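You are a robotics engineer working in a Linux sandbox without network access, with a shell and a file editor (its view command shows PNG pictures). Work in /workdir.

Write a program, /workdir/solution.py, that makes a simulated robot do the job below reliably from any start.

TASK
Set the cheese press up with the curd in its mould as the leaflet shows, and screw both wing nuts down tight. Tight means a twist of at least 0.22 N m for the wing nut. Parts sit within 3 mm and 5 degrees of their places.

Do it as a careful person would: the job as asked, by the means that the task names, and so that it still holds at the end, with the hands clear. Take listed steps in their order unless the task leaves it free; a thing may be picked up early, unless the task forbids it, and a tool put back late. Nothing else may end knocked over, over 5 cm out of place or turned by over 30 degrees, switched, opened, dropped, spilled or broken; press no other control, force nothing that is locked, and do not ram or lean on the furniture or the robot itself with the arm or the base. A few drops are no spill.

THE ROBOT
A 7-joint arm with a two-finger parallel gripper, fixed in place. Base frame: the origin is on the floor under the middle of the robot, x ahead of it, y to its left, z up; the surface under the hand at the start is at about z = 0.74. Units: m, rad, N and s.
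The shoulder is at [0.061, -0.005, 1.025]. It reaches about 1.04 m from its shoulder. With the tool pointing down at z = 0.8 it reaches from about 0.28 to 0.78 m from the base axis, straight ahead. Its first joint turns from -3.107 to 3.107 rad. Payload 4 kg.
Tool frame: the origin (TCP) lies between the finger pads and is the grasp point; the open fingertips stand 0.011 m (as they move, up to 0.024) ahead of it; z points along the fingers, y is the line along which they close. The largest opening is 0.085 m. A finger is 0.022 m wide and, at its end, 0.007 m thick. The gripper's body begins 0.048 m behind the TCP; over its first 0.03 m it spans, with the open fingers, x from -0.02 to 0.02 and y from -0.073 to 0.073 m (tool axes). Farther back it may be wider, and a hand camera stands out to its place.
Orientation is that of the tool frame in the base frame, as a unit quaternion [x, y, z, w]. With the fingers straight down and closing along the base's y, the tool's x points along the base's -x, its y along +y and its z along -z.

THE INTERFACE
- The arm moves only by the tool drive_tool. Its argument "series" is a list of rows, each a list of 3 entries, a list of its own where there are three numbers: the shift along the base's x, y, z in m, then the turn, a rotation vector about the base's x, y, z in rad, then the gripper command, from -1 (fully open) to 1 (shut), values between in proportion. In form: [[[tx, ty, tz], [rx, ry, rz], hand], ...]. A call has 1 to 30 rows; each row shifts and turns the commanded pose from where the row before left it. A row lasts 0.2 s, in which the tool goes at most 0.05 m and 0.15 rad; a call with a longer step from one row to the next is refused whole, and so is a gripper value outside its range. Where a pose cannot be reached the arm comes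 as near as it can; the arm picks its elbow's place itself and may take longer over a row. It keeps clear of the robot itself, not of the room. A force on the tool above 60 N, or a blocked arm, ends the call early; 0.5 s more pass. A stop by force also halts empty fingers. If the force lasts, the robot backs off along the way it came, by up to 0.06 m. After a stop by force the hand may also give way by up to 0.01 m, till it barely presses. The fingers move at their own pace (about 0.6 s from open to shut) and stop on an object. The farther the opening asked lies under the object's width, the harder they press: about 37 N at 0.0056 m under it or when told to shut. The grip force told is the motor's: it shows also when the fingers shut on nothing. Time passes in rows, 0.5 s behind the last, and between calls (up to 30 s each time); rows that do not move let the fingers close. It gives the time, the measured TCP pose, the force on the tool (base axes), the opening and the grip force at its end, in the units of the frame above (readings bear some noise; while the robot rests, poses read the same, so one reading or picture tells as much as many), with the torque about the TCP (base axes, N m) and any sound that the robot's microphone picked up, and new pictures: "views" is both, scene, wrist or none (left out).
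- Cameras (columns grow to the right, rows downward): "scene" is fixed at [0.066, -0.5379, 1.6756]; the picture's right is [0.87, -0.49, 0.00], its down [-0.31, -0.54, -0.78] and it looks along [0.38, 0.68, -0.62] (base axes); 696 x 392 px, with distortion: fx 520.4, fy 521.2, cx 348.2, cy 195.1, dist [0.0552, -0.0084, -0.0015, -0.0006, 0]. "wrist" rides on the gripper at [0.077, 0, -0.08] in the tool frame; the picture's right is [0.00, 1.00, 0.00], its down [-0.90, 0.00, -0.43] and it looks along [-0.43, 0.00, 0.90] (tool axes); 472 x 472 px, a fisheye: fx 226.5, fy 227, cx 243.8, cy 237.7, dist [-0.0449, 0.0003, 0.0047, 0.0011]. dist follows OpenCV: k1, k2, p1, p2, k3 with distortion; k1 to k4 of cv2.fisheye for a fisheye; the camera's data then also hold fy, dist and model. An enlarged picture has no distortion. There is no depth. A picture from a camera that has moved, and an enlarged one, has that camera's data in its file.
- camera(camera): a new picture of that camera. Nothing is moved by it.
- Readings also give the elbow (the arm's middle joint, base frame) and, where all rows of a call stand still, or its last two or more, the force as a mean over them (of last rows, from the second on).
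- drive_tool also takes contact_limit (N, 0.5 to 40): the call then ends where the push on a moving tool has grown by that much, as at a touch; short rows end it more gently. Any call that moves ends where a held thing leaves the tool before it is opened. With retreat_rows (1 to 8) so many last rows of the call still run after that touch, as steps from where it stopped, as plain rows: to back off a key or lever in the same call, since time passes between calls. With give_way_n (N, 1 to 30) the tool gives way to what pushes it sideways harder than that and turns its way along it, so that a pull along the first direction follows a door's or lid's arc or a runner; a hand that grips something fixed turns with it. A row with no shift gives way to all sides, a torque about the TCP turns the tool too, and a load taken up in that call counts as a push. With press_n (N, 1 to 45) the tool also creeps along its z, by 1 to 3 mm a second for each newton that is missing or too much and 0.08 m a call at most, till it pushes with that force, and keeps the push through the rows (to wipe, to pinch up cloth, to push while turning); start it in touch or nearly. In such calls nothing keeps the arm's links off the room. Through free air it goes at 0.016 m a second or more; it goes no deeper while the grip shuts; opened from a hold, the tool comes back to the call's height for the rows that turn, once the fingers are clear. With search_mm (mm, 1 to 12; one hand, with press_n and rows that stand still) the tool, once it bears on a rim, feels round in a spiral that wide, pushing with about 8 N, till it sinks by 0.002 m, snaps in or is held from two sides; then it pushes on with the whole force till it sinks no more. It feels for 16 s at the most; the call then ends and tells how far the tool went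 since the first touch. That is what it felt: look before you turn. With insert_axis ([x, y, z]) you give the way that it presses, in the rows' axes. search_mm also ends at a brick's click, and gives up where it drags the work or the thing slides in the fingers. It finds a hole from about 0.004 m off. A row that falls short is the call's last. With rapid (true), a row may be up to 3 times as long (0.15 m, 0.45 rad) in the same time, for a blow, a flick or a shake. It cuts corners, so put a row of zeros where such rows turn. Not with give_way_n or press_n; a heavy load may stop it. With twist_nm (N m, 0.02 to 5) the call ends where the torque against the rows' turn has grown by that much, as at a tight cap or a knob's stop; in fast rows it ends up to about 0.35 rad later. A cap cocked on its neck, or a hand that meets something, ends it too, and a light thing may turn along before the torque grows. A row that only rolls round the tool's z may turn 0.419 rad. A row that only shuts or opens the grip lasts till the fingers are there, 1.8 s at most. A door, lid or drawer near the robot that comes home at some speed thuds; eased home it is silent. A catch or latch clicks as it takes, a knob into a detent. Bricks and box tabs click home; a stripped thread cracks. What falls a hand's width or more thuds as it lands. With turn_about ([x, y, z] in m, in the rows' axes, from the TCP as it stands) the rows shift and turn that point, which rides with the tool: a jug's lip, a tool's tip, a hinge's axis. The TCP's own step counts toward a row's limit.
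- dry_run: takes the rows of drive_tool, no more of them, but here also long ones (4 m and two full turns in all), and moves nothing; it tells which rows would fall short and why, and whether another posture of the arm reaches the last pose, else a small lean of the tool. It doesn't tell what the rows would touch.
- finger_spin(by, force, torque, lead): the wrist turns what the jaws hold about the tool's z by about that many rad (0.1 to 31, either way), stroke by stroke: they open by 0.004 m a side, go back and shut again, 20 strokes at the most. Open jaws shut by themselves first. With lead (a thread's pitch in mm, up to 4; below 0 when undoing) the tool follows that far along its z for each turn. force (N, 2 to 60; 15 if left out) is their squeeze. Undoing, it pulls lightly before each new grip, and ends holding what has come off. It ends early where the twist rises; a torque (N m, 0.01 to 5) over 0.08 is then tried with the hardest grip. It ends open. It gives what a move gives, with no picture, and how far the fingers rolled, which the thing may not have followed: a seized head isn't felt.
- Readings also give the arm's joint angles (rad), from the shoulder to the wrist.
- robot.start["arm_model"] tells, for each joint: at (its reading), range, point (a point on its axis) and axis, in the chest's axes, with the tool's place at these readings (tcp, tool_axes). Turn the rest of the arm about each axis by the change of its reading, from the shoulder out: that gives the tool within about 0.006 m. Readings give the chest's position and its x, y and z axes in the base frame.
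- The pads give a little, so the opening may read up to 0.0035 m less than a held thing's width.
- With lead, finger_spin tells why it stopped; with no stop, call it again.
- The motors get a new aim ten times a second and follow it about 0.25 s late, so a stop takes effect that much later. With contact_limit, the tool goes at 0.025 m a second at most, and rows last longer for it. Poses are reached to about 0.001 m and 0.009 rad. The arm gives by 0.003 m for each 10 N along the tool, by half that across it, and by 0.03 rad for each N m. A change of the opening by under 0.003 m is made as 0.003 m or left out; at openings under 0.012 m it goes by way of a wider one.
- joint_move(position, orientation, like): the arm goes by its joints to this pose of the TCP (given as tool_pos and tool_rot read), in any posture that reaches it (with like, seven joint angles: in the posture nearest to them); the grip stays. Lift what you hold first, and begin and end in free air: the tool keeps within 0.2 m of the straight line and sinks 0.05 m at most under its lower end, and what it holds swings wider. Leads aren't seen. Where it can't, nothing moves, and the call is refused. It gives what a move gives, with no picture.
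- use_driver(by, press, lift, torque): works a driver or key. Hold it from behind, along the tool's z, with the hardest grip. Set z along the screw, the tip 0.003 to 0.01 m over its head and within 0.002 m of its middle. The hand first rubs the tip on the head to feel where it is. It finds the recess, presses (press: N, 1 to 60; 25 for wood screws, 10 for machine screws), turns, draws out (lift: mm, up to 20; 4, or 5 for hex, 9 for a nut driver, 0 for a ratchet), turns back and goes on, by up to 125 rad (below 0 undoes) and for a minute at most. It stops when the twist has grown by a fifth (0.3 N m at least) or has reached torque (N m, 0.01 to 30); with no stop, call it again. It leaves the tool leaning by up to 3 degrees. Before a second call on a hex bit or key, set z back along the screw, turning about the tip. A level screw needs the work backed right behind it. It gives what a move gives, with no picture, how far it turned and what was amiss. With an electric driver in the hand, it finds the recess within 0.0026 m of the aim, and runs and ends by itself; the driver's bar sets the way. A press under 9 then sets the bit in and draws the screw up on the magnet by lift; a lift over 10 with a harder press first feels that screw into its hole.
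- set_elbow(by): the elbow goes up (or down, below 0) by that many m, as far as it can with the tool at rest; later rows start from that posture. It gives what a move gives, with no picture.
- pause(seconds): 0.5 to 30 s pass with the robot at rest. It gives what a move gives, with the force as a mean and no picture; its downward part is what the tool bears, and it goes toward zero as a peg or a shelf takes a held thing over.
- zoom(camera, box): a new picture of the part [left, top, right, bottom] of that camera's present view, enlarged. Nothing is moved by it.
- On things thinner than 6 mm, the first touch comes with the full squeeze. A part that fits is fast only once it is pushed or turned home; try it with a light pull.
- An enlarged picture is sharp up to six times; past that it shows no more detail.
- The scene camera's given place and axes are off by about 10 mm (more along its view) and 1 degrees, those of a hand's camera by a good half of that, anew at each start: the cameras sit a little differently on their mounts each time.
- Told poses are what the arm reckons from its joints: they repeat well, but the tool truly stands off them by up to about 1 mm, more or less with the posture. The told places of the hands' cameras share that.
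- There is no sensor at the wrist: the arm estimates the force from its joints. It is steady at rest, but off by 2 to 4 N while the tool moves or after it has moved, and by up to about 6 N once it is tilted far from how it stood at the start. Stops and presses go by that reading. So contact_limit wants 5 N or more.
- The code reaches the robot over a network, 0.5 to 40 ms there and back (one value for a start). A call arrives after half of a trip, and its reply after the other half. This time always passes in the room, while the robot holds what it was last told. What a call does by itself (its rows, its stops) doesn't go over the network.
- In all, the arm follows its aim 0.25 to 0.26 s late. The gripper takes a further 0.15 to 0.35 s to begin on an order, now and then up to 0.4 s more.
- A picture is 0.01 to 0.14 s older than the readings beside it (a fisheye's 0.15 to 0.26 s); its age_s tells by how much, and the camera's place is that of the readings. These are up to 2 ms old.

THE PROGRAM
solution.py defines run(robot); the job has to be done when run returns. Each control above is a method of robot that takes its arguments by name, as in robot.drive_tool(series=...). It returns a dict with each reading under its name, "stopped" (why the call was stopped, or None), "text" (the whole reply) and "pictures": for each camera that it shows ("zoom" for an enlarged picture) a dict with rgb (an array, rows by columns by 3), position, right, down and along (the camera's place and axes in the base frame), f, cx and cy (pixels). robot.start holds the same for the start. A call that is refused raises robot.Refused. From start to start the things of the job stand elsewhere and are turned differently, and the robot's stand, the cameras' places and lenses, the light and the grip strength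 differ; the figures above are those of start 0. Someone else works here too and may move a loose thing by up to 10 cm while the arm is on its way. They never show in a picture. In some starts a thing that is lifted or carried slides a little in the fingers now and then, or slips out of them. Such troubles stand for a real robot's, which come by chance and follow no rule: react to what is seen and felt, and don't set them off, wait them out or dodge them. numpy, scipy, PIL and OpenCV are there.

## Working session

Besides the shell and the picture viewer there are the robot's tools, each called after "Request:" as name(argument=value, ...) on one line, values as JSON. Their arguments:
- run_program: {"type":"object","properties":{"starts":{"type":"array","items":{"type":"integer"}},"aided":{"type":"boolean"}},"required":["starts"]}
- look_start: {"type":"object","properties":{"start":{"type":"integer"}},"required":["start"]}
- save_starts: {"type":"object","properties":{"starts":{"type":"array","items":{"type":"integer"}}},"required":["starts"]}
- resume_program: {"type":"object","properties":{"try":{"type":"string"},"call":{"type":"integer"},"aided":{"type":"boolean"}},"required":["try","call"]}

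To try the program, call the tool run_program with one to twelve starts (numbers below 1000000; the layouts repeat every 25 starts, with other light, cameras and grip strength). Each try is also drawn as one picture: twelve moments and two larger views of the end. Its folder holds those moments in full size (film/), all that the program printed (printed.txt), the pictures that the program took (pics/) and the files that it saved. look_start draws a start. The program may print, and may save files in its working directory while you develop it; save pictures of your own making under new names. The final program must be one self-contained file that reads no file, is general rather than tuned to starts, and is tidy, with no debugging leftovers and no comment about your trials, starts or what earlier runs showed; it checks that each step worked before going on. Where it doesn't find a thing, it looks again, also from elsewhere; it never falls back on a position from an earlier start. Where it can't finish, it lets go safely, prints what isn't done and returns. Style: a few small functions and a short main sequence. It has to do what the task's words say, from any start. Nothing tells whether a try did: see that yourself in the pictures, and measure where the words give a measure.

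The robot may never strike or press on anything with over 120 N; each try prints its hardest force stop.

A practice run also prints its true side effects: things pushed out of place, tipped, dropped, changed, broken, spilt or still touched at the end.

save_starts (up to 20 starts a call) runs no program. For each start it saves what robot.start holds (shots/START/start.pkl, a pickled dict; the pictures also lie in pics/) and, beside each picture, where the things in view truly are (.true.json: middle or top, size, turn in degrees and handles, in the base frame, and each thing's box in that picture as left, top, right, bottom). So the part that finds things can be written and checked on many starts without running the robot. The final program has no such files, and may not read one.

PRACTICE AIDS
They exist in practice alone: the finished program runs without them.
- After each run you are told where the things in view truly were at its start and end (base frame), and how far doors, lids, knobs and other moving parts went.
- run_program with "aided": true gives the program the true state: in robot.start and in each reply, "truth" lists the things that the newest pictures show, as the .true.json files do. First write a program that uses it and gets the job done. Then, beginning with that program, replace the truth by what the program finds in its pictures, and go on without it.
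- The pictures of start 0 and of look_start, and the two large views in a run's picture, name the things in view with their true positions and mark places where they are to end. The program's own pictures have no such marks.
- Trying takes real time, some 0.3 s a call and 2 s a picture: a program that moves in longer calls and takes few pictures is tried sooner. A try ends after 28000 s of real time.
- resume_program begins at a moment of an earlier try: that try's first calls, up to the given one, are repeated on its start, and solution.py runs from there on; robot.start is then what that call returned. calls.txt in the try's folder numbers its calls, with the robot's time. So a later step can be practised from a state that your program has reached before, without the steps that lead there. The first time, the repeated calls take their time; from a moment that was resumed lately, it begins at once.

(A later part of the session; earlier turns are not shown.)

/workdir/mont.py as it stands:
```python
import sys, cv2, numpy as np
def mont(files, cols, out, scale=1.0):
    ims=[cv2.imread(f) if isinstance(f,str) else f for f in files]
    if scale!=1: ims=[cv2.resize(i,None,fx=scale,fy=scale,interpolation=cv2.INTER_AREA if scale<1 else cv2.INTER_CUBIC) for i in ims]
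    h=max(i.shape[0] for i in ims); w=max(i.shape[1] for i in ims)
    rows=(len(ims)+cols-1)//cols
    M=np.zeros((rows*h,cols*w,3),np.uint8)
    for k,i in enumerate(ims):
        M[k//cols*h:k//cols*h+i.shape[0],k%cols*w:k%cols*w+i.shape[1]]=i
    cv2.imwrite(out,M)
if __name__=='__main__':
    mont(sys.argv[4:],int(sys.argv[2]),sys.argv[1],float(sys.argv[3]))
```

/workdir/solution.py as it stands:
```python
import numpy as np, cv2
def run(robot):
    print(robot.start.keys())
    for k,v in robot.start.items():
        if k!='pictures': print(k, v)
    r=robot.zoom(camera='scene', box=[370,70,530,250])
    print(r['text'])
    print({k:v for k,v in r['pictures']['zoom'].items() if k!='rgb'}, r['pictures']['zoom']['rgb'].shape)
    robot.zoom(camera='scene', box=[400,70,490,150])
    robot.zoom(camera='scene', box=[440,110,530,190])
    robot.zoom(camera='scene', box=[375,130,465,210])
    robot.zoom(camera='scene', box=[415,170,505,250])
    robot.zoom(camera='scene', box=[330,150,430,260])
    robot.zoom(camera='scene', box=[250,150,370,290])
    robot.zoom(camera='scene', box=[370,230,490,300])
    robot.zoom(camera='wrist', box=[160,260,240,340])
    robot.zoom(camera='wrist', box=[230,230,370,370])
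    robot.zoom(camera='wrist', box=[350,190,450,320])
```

View /tmp/a.png

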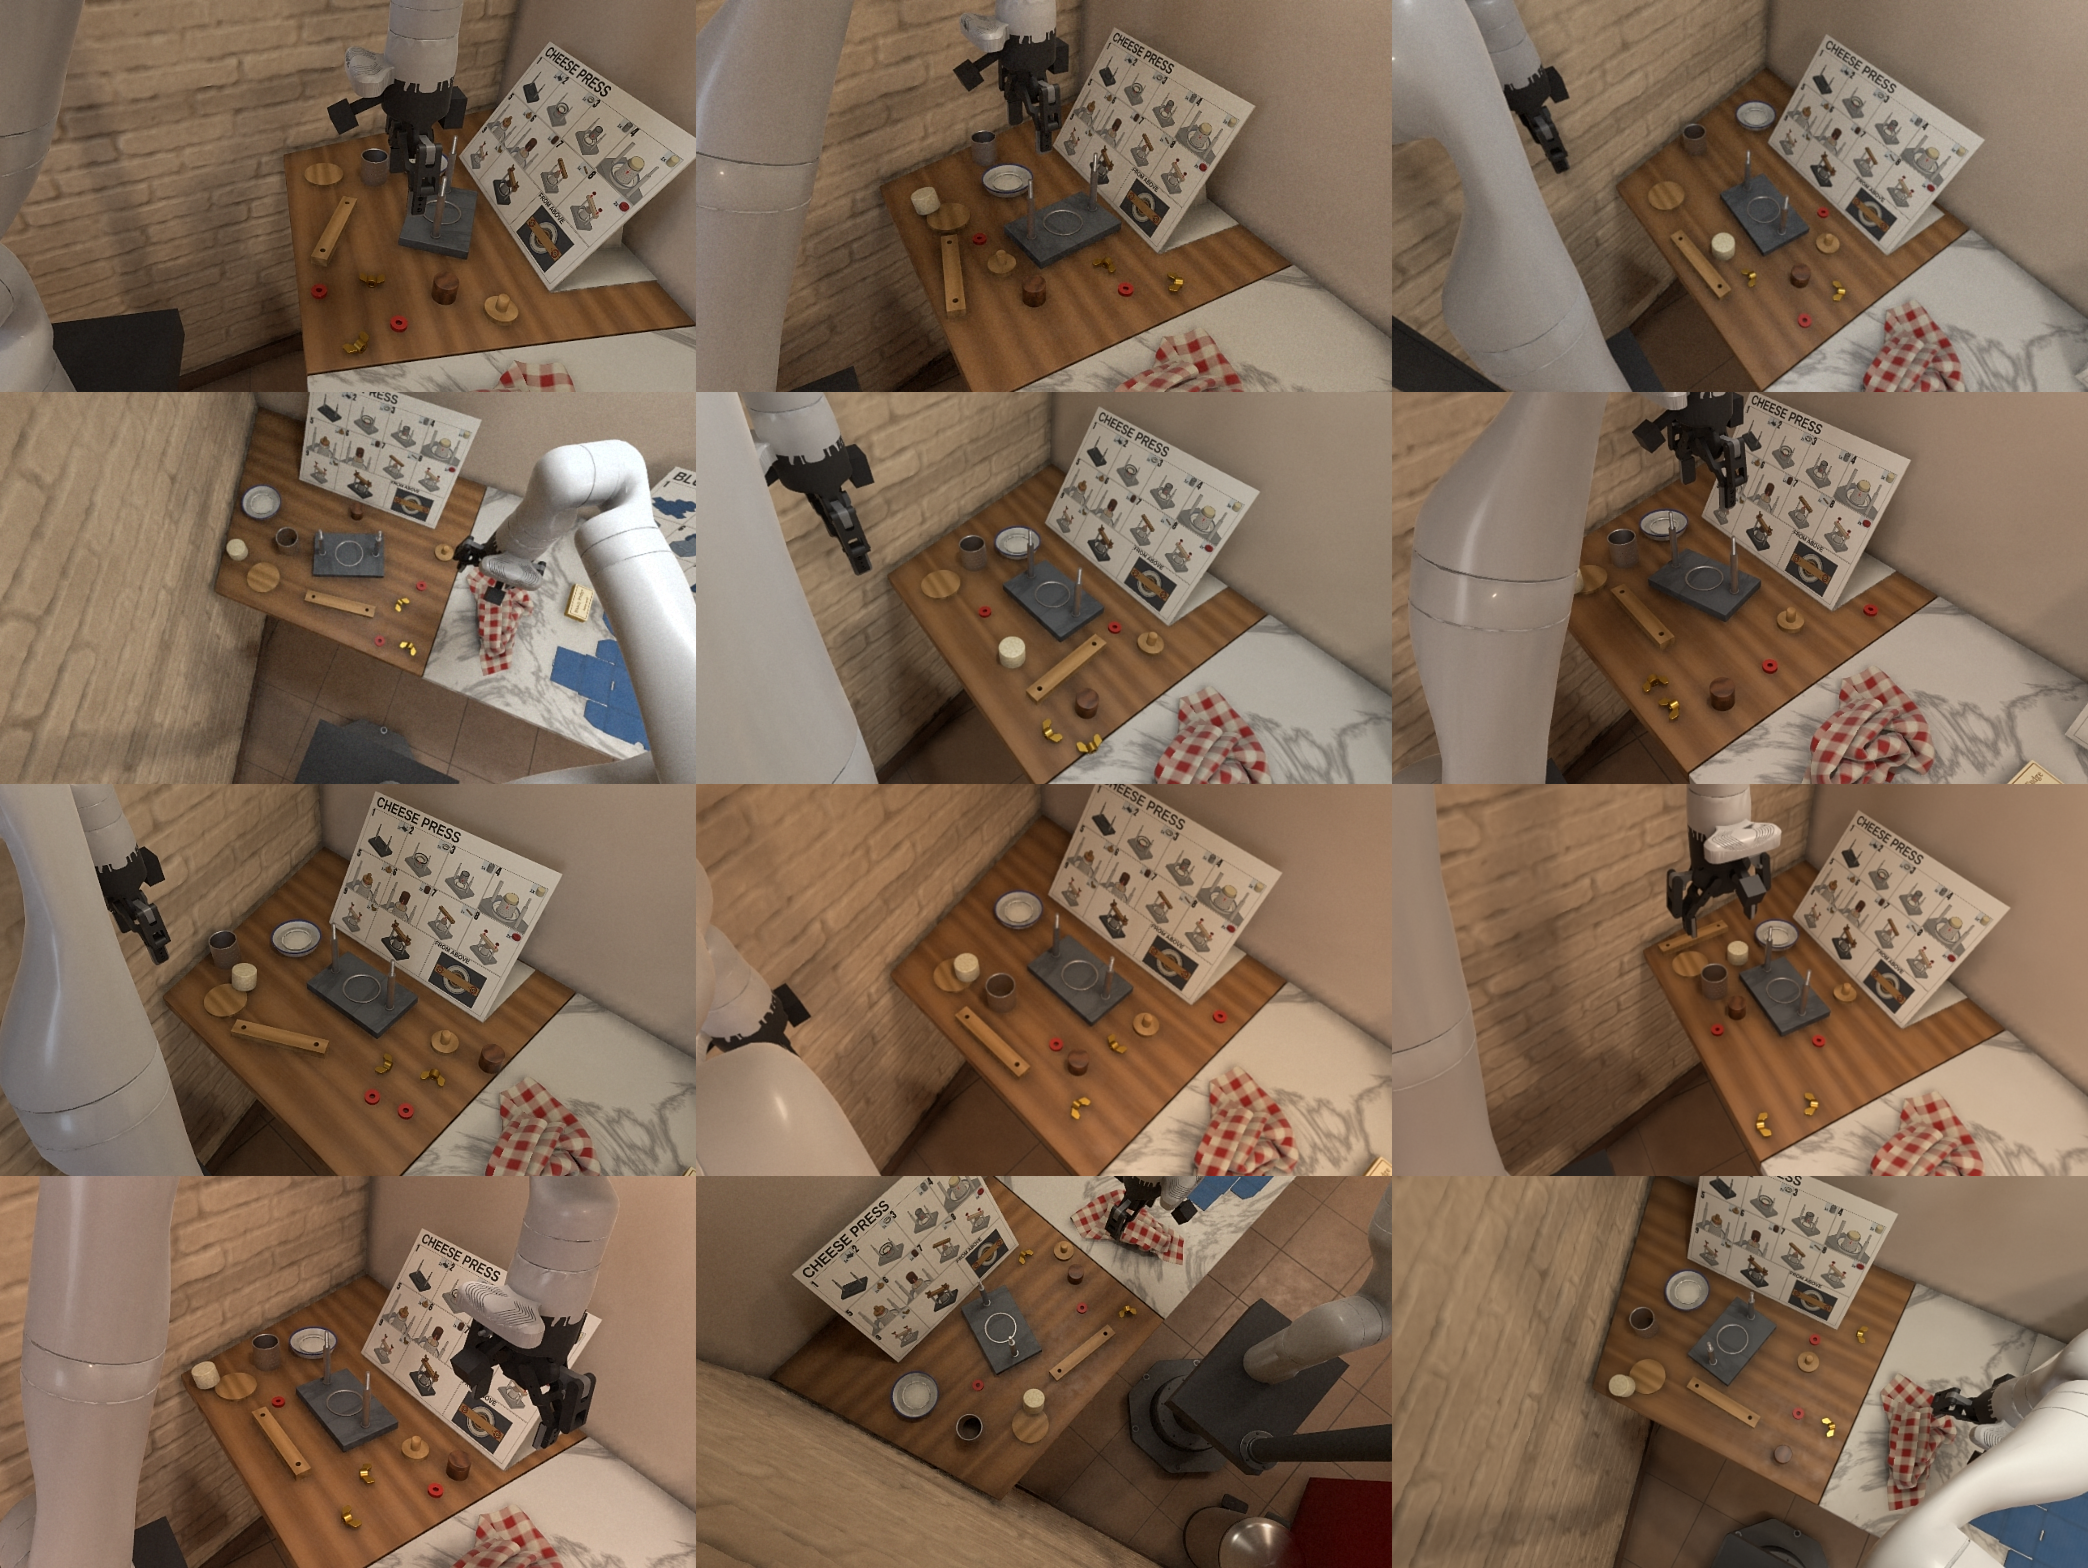

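View /tmp/b.png

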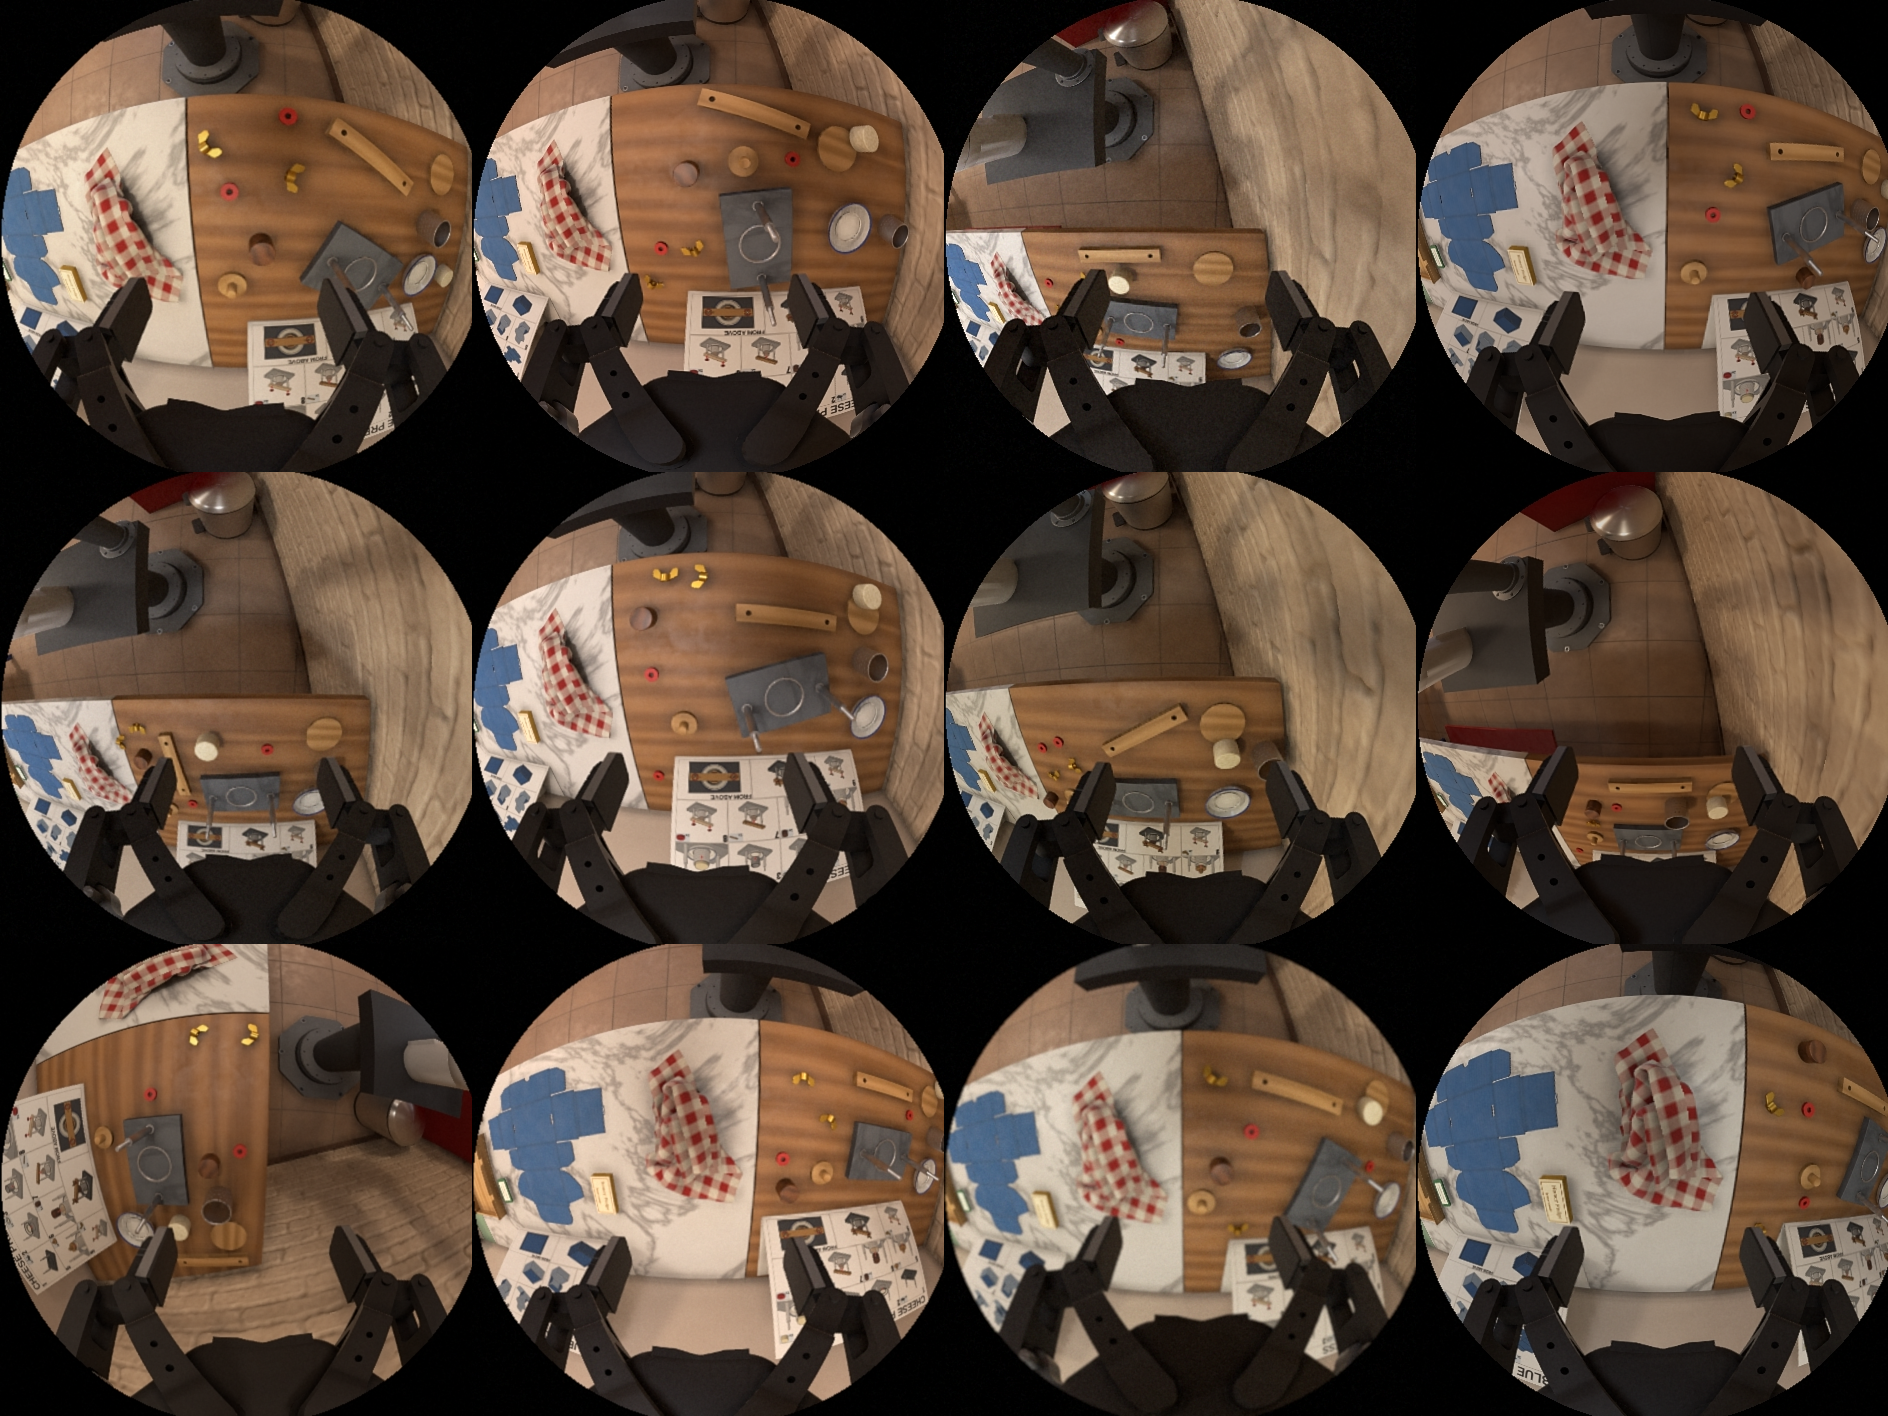

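```bash
cd /workdir; P=runs/002_start0/pics; for i in 009 010 011; do cat $P/${i}_zoom.json; echo; done; cat runs/002_start0/calls.txt; python3 - <<'E'
import pickle,numpy as np
for s in range(13):
    st=pickle.load(open(f'shots/{s}/start.pkl','rb'))
    p=st['pictures']['wrist']; q=st['pictures']['scene']
    from scipy.spatial.transform import Rotation as R
    Rt=R.from_quat(st['tool_rot']).as_matrix()
    print(s,p['rgb'].shape,p['f'],p['cx'],p['cy'],p['dist'],np.round(Rt.T@(p['position']-st['tool_pos']),4),np.round(Rt.T@p['along'],3),q['rgb'].shape,q['f'], q['model'], np.round(q['along'],2), st['arm_model']['point'][0], np.round(np.array(q['position'])+q['along']*(0.76-q['position'][2])/q['along'][2],2))
print(p.keys())
E
```

```text
{"position": [0.3665, 0.2151, 1.0974], "right": [-0.0006, 1.0, -0.0021], "down": [0.903, 0.0014, 0.4295], "along": [0.4295, -0.0017, -0.9031], "f": 1120.9, "cx": 484.7, "cy": -110.9, "age_s": 0.23}
{"position": [0.3665, 0.2151, 1.0974], "right": [-0.0006, 1.0, -0.0021], "down": [0.9031, 0.0014, 0.4294], "along": [0.4294, -0.0017, -0.9031], "f": 569.1, "cx": 40.8, "cy": 21.8, "age_s": 0.227}
{"position": [0.3665, 0.2151, 1.0974], "right": [-0.0006, 1.0, -0.0021], "down": [0.9031, 0.0014, 0.4294], "along": [0.4294, -0.0017, -0.9031], "f": 471.7, "cx": -242.5, "cy": 171.1, "age_s": 0.234}
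1 0.0 s zoom
2 0.1 s zoom
3 0.1 s zoom
4 0.1 s zoom
5 0.2 s zoom
6 0.2 s zoom
7 0.2 s zoom
8 0.3 s zoom
9 0.3 s zoom
10 0.3 s zoom
11 0.3 s zoom
0 (472, 472, 3) 226.5 243.8 237.7 [-0.0449  0.0003  0.0047  0.0011] [ 0.0767 -0.0001 -0.0812] [-0.429 -0.001  0.903] (392, 696, 3) 520.4 radial [ 0.38  0.68 -0.62] [0.06, 0.0, -0.1284] [0.63 0.46 0.76]
1 (472, 472, 3) 226.5 243.8 237.7 [-0.0449  0.0003  0.0047  0.0011] [ 0.0768  0.0004 -0.0814] [-0.431  0.001  0.902] (392, 696, 3) 481.0 radial [ 0.14  0.79 -0.59] [0.06, 0.0, -0.1284] [0.46 0.46 0.76]
2 (472, 472, 3) 226.5 243.8 237.7 [-0.0449  0.0003  0.0047  0.0011] [ 0.0766  0.0001 -0.081 ] [-0.43   0.     0.903] (392, 696, 3) 520.4 radial [ 0.38  0.71 -0.59] [0.06, 0.0, -0.1284] [0.6  0.43 0.76]
3 (472, 472, 3) 226.5 243.8 237.7 [-0.0449  0.0003  0.0047  0.0011] [ 0.0772 -0.0004 -0.0809] [-0.427  0.002  0.904] (392, 696, 3) 438.2 radial [ 0.37  0.5  -0.78] [0.06, 0.0, -0.1284] [0.51 0.34 0.76]
4 (472, 472, 3) 226.5 243.8 237.7 [-0.0449  0.0003  0.0047  0.0011] [ 0.0771 -0.0001 -0.0808] [-0.431  0.     0.902] (392, 696, 3) 385.3 radial [ 0.31  0.13 -0.94] [0.06, 0.0, -0.1284] [0.48 0.3  0.76]
5 (472, 472, 3) 226.5 243.8 237.7 [-0.0449  0.0003  0.0047  0.0011] [ 0.0766 -0.0002 -0.0815] [-0.43  -0.     0.903] (392, 696, 3) 439.2 radial [ 0.42  0.55 -0.72] [0.06, 0.0, -0.1284] [0.54 0.43 0.76]
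6 (472, 472, 3) 226.5 243.8 237.7 [-0.0449  0.0003  0.0047  0.0011] [ 0.0772  0.0002 -0.0811] [-0.43  -0.     0.903] (392, 696, 3) 520.4 radial [ 0.48  0.59 -0.65] [0.06, 0.0, -0.1284] [0.6  0.31 0.76]
7 (472, 472, 3) 226.5 243.8 237.7 [-0.0449  0.0003  0.0047  0.0011] [ 0.0773  0.0002 -0.0811] [-0.431 -0.001  0.902] (392, 696, 3) 518.0 radial [ 0.47  0.48 -0.74] [0.06, 0.0, -0.1284] [0.58 0.29 0.76]
8 (472, 472, 3) 226.5 243.8 237.7 [-0.0449  0.0003  0.0047  0.0011] [ 0.0773  0.0001 -0.0813] [-0.432 -0.002  0.902] (392, 696, 3) 520.4 radial [ 0.4   0.42 -0.82] [0.06, 0.0, -0.1284] [0.58 0.47 0.76]
9 (472, 472, 3) 226.5 243.8 237.7 [-0.0449  0.0003  0.0047  0.0011] [ 0.077   0.0003 -0.081 ] [-0.433  0.001  0.902] (392, 696, 3) 433.2 radial [ 0.61 -0.32 -0.73] [0.06, 0.0, -0.1284] [ 0.4  -0.5   0.76]
10 (472, 472, 3) 226.5 243.8 237.7 [-0.0449  0.0003  0.0047  0.0011] [ 0.0768 -0.0003 -0.0813] [-0.431  0.     0.902] (392, 696, 3) 520.4 radial [ 0.41  0.64 -0.64] [0.06, 0.0, -0.1284] [0.58 0.34 0.76]
11 (472, 472, 3) 226.5 243.8 237.7 [-0.0449  0.0003  0.0047  0.0011] [ 0.0768 -0.0001 -0.0809] [-0.431 -0.001  0.902] (392, 696, 3) 424.0 radial [ 0.15 -0.16 -0.98] [0.06, 0.0, -0.1284] [0.43 0.36 0.76]
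12 (472, 472, 3) 226.5 243.8 237.7 [-0.0449  0.0003  0.0047  0.0011] [ 0.0771  0.0003 -0.0808] [-0.431 -0.001  0.902] (392, 696, 3) 431.6 radial [ 0.25  0.12 -0.96] [0.06, 0.0, -0.1284] [0.5  0.34 0.76]
dict_keys(['position', 'right', 'down', 'along', 'f', 'cx', 'cy', 'fy', 'dist', 'model', 'age_s', 'rgb'])
```

```bash
cd /workdir; cat > core0.py <<'E'
import numpy as np, cv2, pickle
from scipy.spatial.transform import Rotation as Rot
np.set_printoptions(precision=4, suppress=True, linewidth=160)
UP=np.array([0,0,1.])
def down(a):
    return np.array([[np.cos(a),np.sin(a),0],[np.sin(a),-np.cos(a),0],[0,0,-1.]]).T
def rv(v): return Rot.from_rotvec(v).as_matrix()
class Arm:
    def __init__(s,robot):
        s.r=robot; s.last=robot.start; s.hand=-1; s.log=[]
        s.lens=dict(f=226.5,fy=227,cx=243.8,cy=237.7,dist=[-0.0449,0.0003,0.0047,0.0011])
    @property
    def p(s): return np.array(s.last['tool_pos'])
    @property
    def R(s): return Rot.from_quat(s.last['tool_rot']).as_matrix()
    def call(s,name,quiet=False,**k):
        r=getattr(s.r,name)(**k)
        if 'tool_pos' in r: s.last=r
        if not quiet: print(name,{a:b for a,b in k.items() if a!='series'},'|',' '.join(l for l in r['text'].split('\n') if not l.startswith(('elbow','chest'))))
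        return r
    def go(s,p=None,R=None,step=0.04,turn=0.14,hold=0,**k):
        p=s.p if p is None else np.array(p); R=s.R if R is None else R
        d=p-s.p; w=Rot.from_matrix(R@s.R.T).as_rotvec()
        n=int(max(1,np.ceil(np.linalg.norm(d)/step),np.ceil(np.linalg.norm(w)/turn)))
        rows=[[list(d/n),list(w/n),s.hand]]*n+[[[0,0,0],[0,0,0],s.hand]]*hold
        for i in range(0,len(rows),30):
            r=s.call('drive_tool',series=rows[i:i+30],**k)
            if r['stopped']: break
        return r
    def grip(s,w,n=1,**k):
        s.hand=float(np.clip(1-2*w/0.085,-1,1))
        return s.call('drive_tool',series=[[[0,0,0],[0,0,0],s.hand]]*n,**k)
    def cam(s):
        Rc=s.R@np.array([[0,1,0],[-0.9028,0,-0.43],[-0.43,0,0.9028]]).T
        return s.p+s.R@[0.077,0,-0.081],Rc
    def shot(s,P,rad,tag=''):
        c,Rc=s.cam(); v=Rc.T@(np.array(P)-c)
        th=np.arctan2(np.hypot(*v[:2]),v[2]); k=s.lens['dist']
        td=th*(1+k[0]*th**2+k[1]*th**4+k[2]*th**6+k[3]*th**8)
        u=np.array([s.lens['cx'],s.lens['cy']])+s.lens['f']*td*v[:2]/max(1e-9,np.hypot(*v[:2]))
        h=s.lens['f']*rad/np.linalg.norm(v)
        box=[int(np.clip(x,0,471)) for x in (u[0]-h,u[1]-h,u[0]+h,u[1]+h)]
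        r=s.r.zoom(camera='wrist',box=box)
        pic=r['pictures']['zoom']; pic=dict(pic,tag=tag,tool_pos=s.p,tool_R=s.R,joints=s.last['joint angles'],keys=list(r.keys()),P=np.array(P))
        s.log.append(pic); print('shot',len(s.log)-1,tag,box,pic['rgb'].shape,pic['f'])
        return pic
    def save(s): pickle.dump(s.log,open('log.pkl','wb'))
def truth(robot):
    T={}
    for t in robot.start['truth']: T.setdefault(t['name'],[]).append(t)
    return T
E
cat > exp.py <<'E'
def run(robot):
    A=Arm(robot); T=truth(robot)
    C=lambda n,i=0:np.array(T[n][i]['centre'])
    def view(P,a,dist,off,tilt=0):
        R=down(a)@rv([0,tilt,0])
        d=R@[-np.sin(off),0,np.cos(off)]
        A.go(P-d*dist-R@[0.077,0,-0.081],R,hold=1)
    b=C('press base'); b[2]=0.80
    for a,tilt in ((np.pi,0),(np.pi+0.8,0),(np.pi-0.9,0),(np.pi+0.3,-0.4)):
        view(b,a,0.30,0.25,tilt)
        A.shot(b,0.13,'base')
        e=np.array([np.cos(np.radians(69)),np.sin(np.radians(69)),0])*0.075
        for sg in (1,-1): A.shot(b+sg*e+[0,0,0.07],0.04,'post')
        A.shot(b-[0,0,0.04],0.05,'ring')
    A.go([0.5,0.25,1.0],down(np.pi))
    for n,i,rad in (('wing nut',1,0.03),('thick washer',0,0.025),('press bar',0,0.11),('cheese mould',0,0.05),('curd',0,0.05),('whey dish',0,0.07),('follower disc',0,0.04),('pusher block',0,0.04)):
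        P=C(n,i)
        for a,off in ((np.pi+0.4,0.0),(np.pi+0.4,0.45)):
            view(P,a,0.27,off,-0.25 if n=='whey dish' else 0)
            A.shot(P,rad,n)
        if n=='whey dish': A.go([0.5,0.25,1.0],down(np.pi))
    A.save()
E
cat core0.py exp.py > solution.py
```

```text
(no output)
```

Request:
run_program(starts=[0], aided=true)

```text
start 0: the program ran to its end; ended at 41 s after 54 calls; force stops 0; side effects: none; picture: runs/003_start0/film.png
truly, at the start (base frame, m): press base middle [0.631, 0.327, 0.816], turned 69.0 degrees; whey dish middle [0.654, 0.563, 0.751], turned 24.0 degrees; cheese mould middle [0.531, 0.499, 0.77], turned 93.0 degrees; curd middle [0.53, 0.576, 0.759], turned 83.0 degrees; follower disc middle [0.663, 0.083, 0.758], turned -93.0 degrees; pusher block middle [0.747, 0.079, 0.758], turned 134.0 degrees; press bar middle [0.445, 0.359, 0.749], turned -131.0 degrees; thick washer middle [0.504, 0.23, 0.744], turned 14.0 degrees; thick washer middle [0.43, 0.23, 0.744], turned -140.0 degrees; wing nut middle [0.705, 0.149, 0.748], turned -6.0 degrees; wing nut middle [0.579, 0.175, 0.748], turned -180.0 degrees; curd board middle [0.433, 0.5, 0.744], turned 90.0 degrees; tea towel middle [0.57, -0.107, 0.76], its own corners [[0.41, -0.119, 0.741], [0.56, -0.169, 0.741], [0.665, -0.022, 0.741], [0.613, -0.061, 0.768]], 20% lying open
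truly, at the end (base frame, m): press base middle [0.631, 0.327, 0.816], turned 69.0 degrees; whey dish middle [0.654, 0.563, 0.751], turned 24.0 degrees; cheese mould middle [0.531, 0.499, 0.77], turned 93.0 degrees; curd middle [0.53, 0.576, 0.759], turned 83.0 degrees; follower disc middle [0.663, 0.083, 0.758], turned -93.0 degrees; pusher block middle [0.747, 0.079, 0.758], turned 134.0 degrees; press bar middle [0.445, 0.359, 0.749], turned -131.0 degrees; thick washer middle [0.504, 0.23, 0.744], turned 14.0 degrees; thick washer middle [0.43, 0.23, 0.744], turned -140.0 degrees; wing nut middle [0.705, 0.149, 0.748], turned -6.0 degrees; wing nut middle [0.579, 0.175, 0.748], turned -180.0 degrees; tea towel middle [0.57, -0.107, 0.76], its own corners [[0.41, -0.119, 0.741], [0.56, -0.169, 0.741], [0.665, -0.022, 0.741], [0.613, -0.061, 0.768]], 20% lying open; cheese press leaflet middle [0.851, 0.341, 0.873], turned -91.0 degrees; fudge box middle [0.685, -0.295, 0.75], turned -2.0 degrees
truly, parts that move: blue mailer left inner wall turns from 90 (shut) to 0 (open) degrees: -0 at the start, -0 to -0 on the way, -0 at the end
 {} | time: 32.0 tool_pos: [0.5811, 0.532, 0.8984] tool_rot: [-0.196, 0.972, 0.024, 0.124] wrist_force: [0.1, 0.8, 0.6] wrist_torque: [-0.19, 0.05, 0.06] width: 0.0853 gripper_force: 0.0 joint angles: [0.581, 1.265, -1.342, 0.637, 1.391, 1.508, 2.34] joints allow a turn about the tool's z of: [5.411, -0.698]
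shot 27 whey dish [185, 179, 303, 296] (472, 472, 3) 859.1
drive_tool {} | time: 34.2 tool_pos: [0.5, 0.2501, 1.0006] tool_rot: [-0.001, 1.0, 0.002, 0.0] wrist_force: [-0.8, -0.4, -0.2] wrist_torque: [0.05, -0.12, 0.0] width: 0.0853 gripper_force: 0.0 joint angles: [-0.099, 0.995, -1.574, 1.309, 1.011, 1.712, 1.892] joints allow a turn about the tool's z of: [5.585, -1.222]
drive_tool {} | time: 36.7 tool_pos: [0.7267, 0.117, 0.9468] tool_rot: [-0.191, 0.982, -0.001, 0.002] wrist_force: [-1.8, -1.0, -0.9] wrist_torque: [0.08, -0.23, -0.05] width: 0.0853 gripper_force: 0.1 joint angles: [-0.005, 1.299, -1.801, 0.459, 1.656, 1.913, 3.056] out of reach, approached as far as the arm can: row 7 (row 7: joint 7 at its end (1 is at the shoulder); short by 0.008 m and 0.017 rad) joints allow a turn about the tool's z of: [6.109, 0.0]
shot 28 follower disc [204, 108, 271, 175] (472, 472, 3) 1241.8
drive_tool {} | time: 38.2 tool_pos: [0.6253, 0.0667, 0.9202] tool_rot: [-0.199, 0.98, -0.001, 0.002] wrist_force: [-0.5, -0.1, 0.1] wrist_torque: [0.12, -0.08, -0.02] width: 0.0853 gripper_force: 0.0 joint angles: [-0.393, 1.269, -1.693, 1.201, 1.333, 1.787, 2.69] joints allow a turn about the tool's z of: [6.283, -0.349]
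shot 29 follower disc [210, 205, 277, 272] (472, 472, 3) 1570.3
drive_tool {} | time: 40.1 tool_pos: [0.7248, 0.0896, 0.9336] tool_rot: [-0.2, 0.98, -0.002, 0.0] wrist_force: [-1.0, -0.4, -0.1] wrist_torque: [-0.01, -0.18, 0.02] width: 0.0853 gripper_force: 0.0 joint angles: [-0.082, 1.325, -1.813, 0.55, 1.649, 1.908, 3.061] out of reach, approached as far as the arm can: row 3 (row 3: joint 7 at its end (1 is at the shoulder); short by 0.017 m and 0.0 rad) joints allow a turn about the tool's z of: [6.109, 0.0]
shot 30 pusher block [195, 183, 262, 249] (472, 472, 3) 1536.4
drive_tool {} | time: 41.0 tool_pos: [0.7099, 0.0625, 0.9204] tool_rot: [-0.197, 0.98, 0.002, 0.0] wrist_force: [-0.3, 0.4, 0.2] wrist_torque: [-0.06, -0.03, 0.06] width: 0.0853 gripper_force: 0.1 joint angles: [-0.206, 1.326, -1.744, 0.731, 1.529, 1.864, 2.985] joints allow a turn about the tool's z of: [6.109, 0.0]
shot 31 pusher block [210, 205, 277, 272] (472, 472, 3) 1570.3
```

```bash
cd /workdir; head -c 2500 runs/003_start0/printed.txt; grep -c "out of reach" runs/003_start0/printed.txt;  ls runs/003_start0; P=runs/003_start0/pics; python3 mont.py /tmp/a.png 4 1 $(ls $P/*zoom.png | head -8);  python3 mont.py /tmp/b.png 4 0.9 $(ls $P/*zoom.png | tail -16)
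```

```text
drive_tool {} | time: 2.1 tool_pos: [0.6337, 0.3267, 1.0096] tool_rot: [-0.001, 1.0, -0.001, 0.0] wrist_force: [-0.6, -0.5, -0.1] wrist_torque: [0.12, -0.04, 0.23] width: 0.0853 gripper_force: 0.0 joint angles: [0.445, 1.025, -0.469, 0.353, 0.41, 1.799, 2.538] joints allow a turn about the tool's z of: [5.76, -0.524]
shot 0 base [146, 95, 342, 291] (472, 472, 3) 417.6
shot 1 post [271, 198, 343, 270] (472, 472, 3) 1314.7
shot 2 post [137, 148, 214, 225] (472, 472, 3) 1119.3
shot 3 ring [210, 153, 277, 220] (472, 472, 3) 1478.4
drive_tool {} | time: 4.8 tool_pos: [0.6337, 0.3291, 1.0092] tool_rot: [-0.322, 0.947, 0.001, -0.001] wrist_force: [-0.7, -0.2, -1.4] wrist_torque: [0.05, -0.1, -0.01] width: 0.0853 gripper_force: 0.0 joint angles: [0.384, 1.143, -1.396, 0.323, 1.264, 1.922, 3.074] out of reach, approached as far as the arm can: row 6 (row 6: joint 7 at its end (1 is at the shoulder); short by 0.001 m and 0.105 rad) joints allow a turn about the tool's z of: [6.109, 0.0]
shot 4 base [145, 95, 341, 291] (472, 472, 3) 417.6
shot 5 post [242, 228, 311, 297] (472, 472, 3) 1456.4
shot 6 post [162, 108, 243, 189] (472, 472, 3) 983.1
shot 7 ring [209, 153, 276, 220] (472, 472, 3) 1475.6
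drive_tool {} | time: 8.1 tool_pos: [0.6321, 0.3236, 1.0092] tool_rot: [0.435, 0.9, 0.0, 0.002] wrist_force: [-0.9, -0.7, -0.5] wrist_torque: [0.13, -0.15, 0.08] width: 0.0853 gripper_force: 0.0 joint angles: [0.347, 1.127, -1.368, 0.394, 1.215, 1.901, 1.484] joints allow a turn about the tool's z of: [4.538, -1.571]
shot 8 base [146, 94, 342, 291] (472, 472, 3) 416.3
shot 9 post [270, 135, 347, 213] (472, 472, 3) 1095.9
shot 10 post [151, 207, 222, 278] (472, 472, 3) 1358.0
shot 11 ring [210, 152, 277, 219] (472, 472, 3) 1472.8
drive_tool {} | time: 10.8 tool_pos: [0.5554, 0.304, 0.9943] tool_rot: [-0.145, 0.969, 0.029, 0.196] wrist_force: [-0.1, -0.7, 2.1] wrist_torque: [0.16, 0.1, 0.06] width: 0.0853 gripper_force: 0.1 joint angles: [-0.087, 1.026, -1.637, 1.522, 1.396, 1.497, 1.965] joints allow a turn about the tool's z of: [6.283, -1.047]
shot 12 base [145, 95, 341, 291] (472, 472, 3) 417.6
shot 13 post [258, 226, 321, 288] (472, 472, 3) 1567.1
shot 14 post [143, 160, 223, 240] (472, 472, 3) 1135.6
shot 15 ring [209, 143, 277, 211] (472, 472, 3) 1414.3
drive_tool {} | time: 12.2 tool_pos: [0.4997, 0.2501, 0.9997] tool_rot: [-0.002, 1.0, 0.002, 0.002] wrist_force: [1.1, 0.5, -1.6] wrist_torque: [0.0, 0.15, 0.03] width: 0.0853 gripper_force: 0.0 joint angles: [-0.098, 1.6
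calls.txt
film
film.png
log.pkl
pics
printed.txt
solution.py
```

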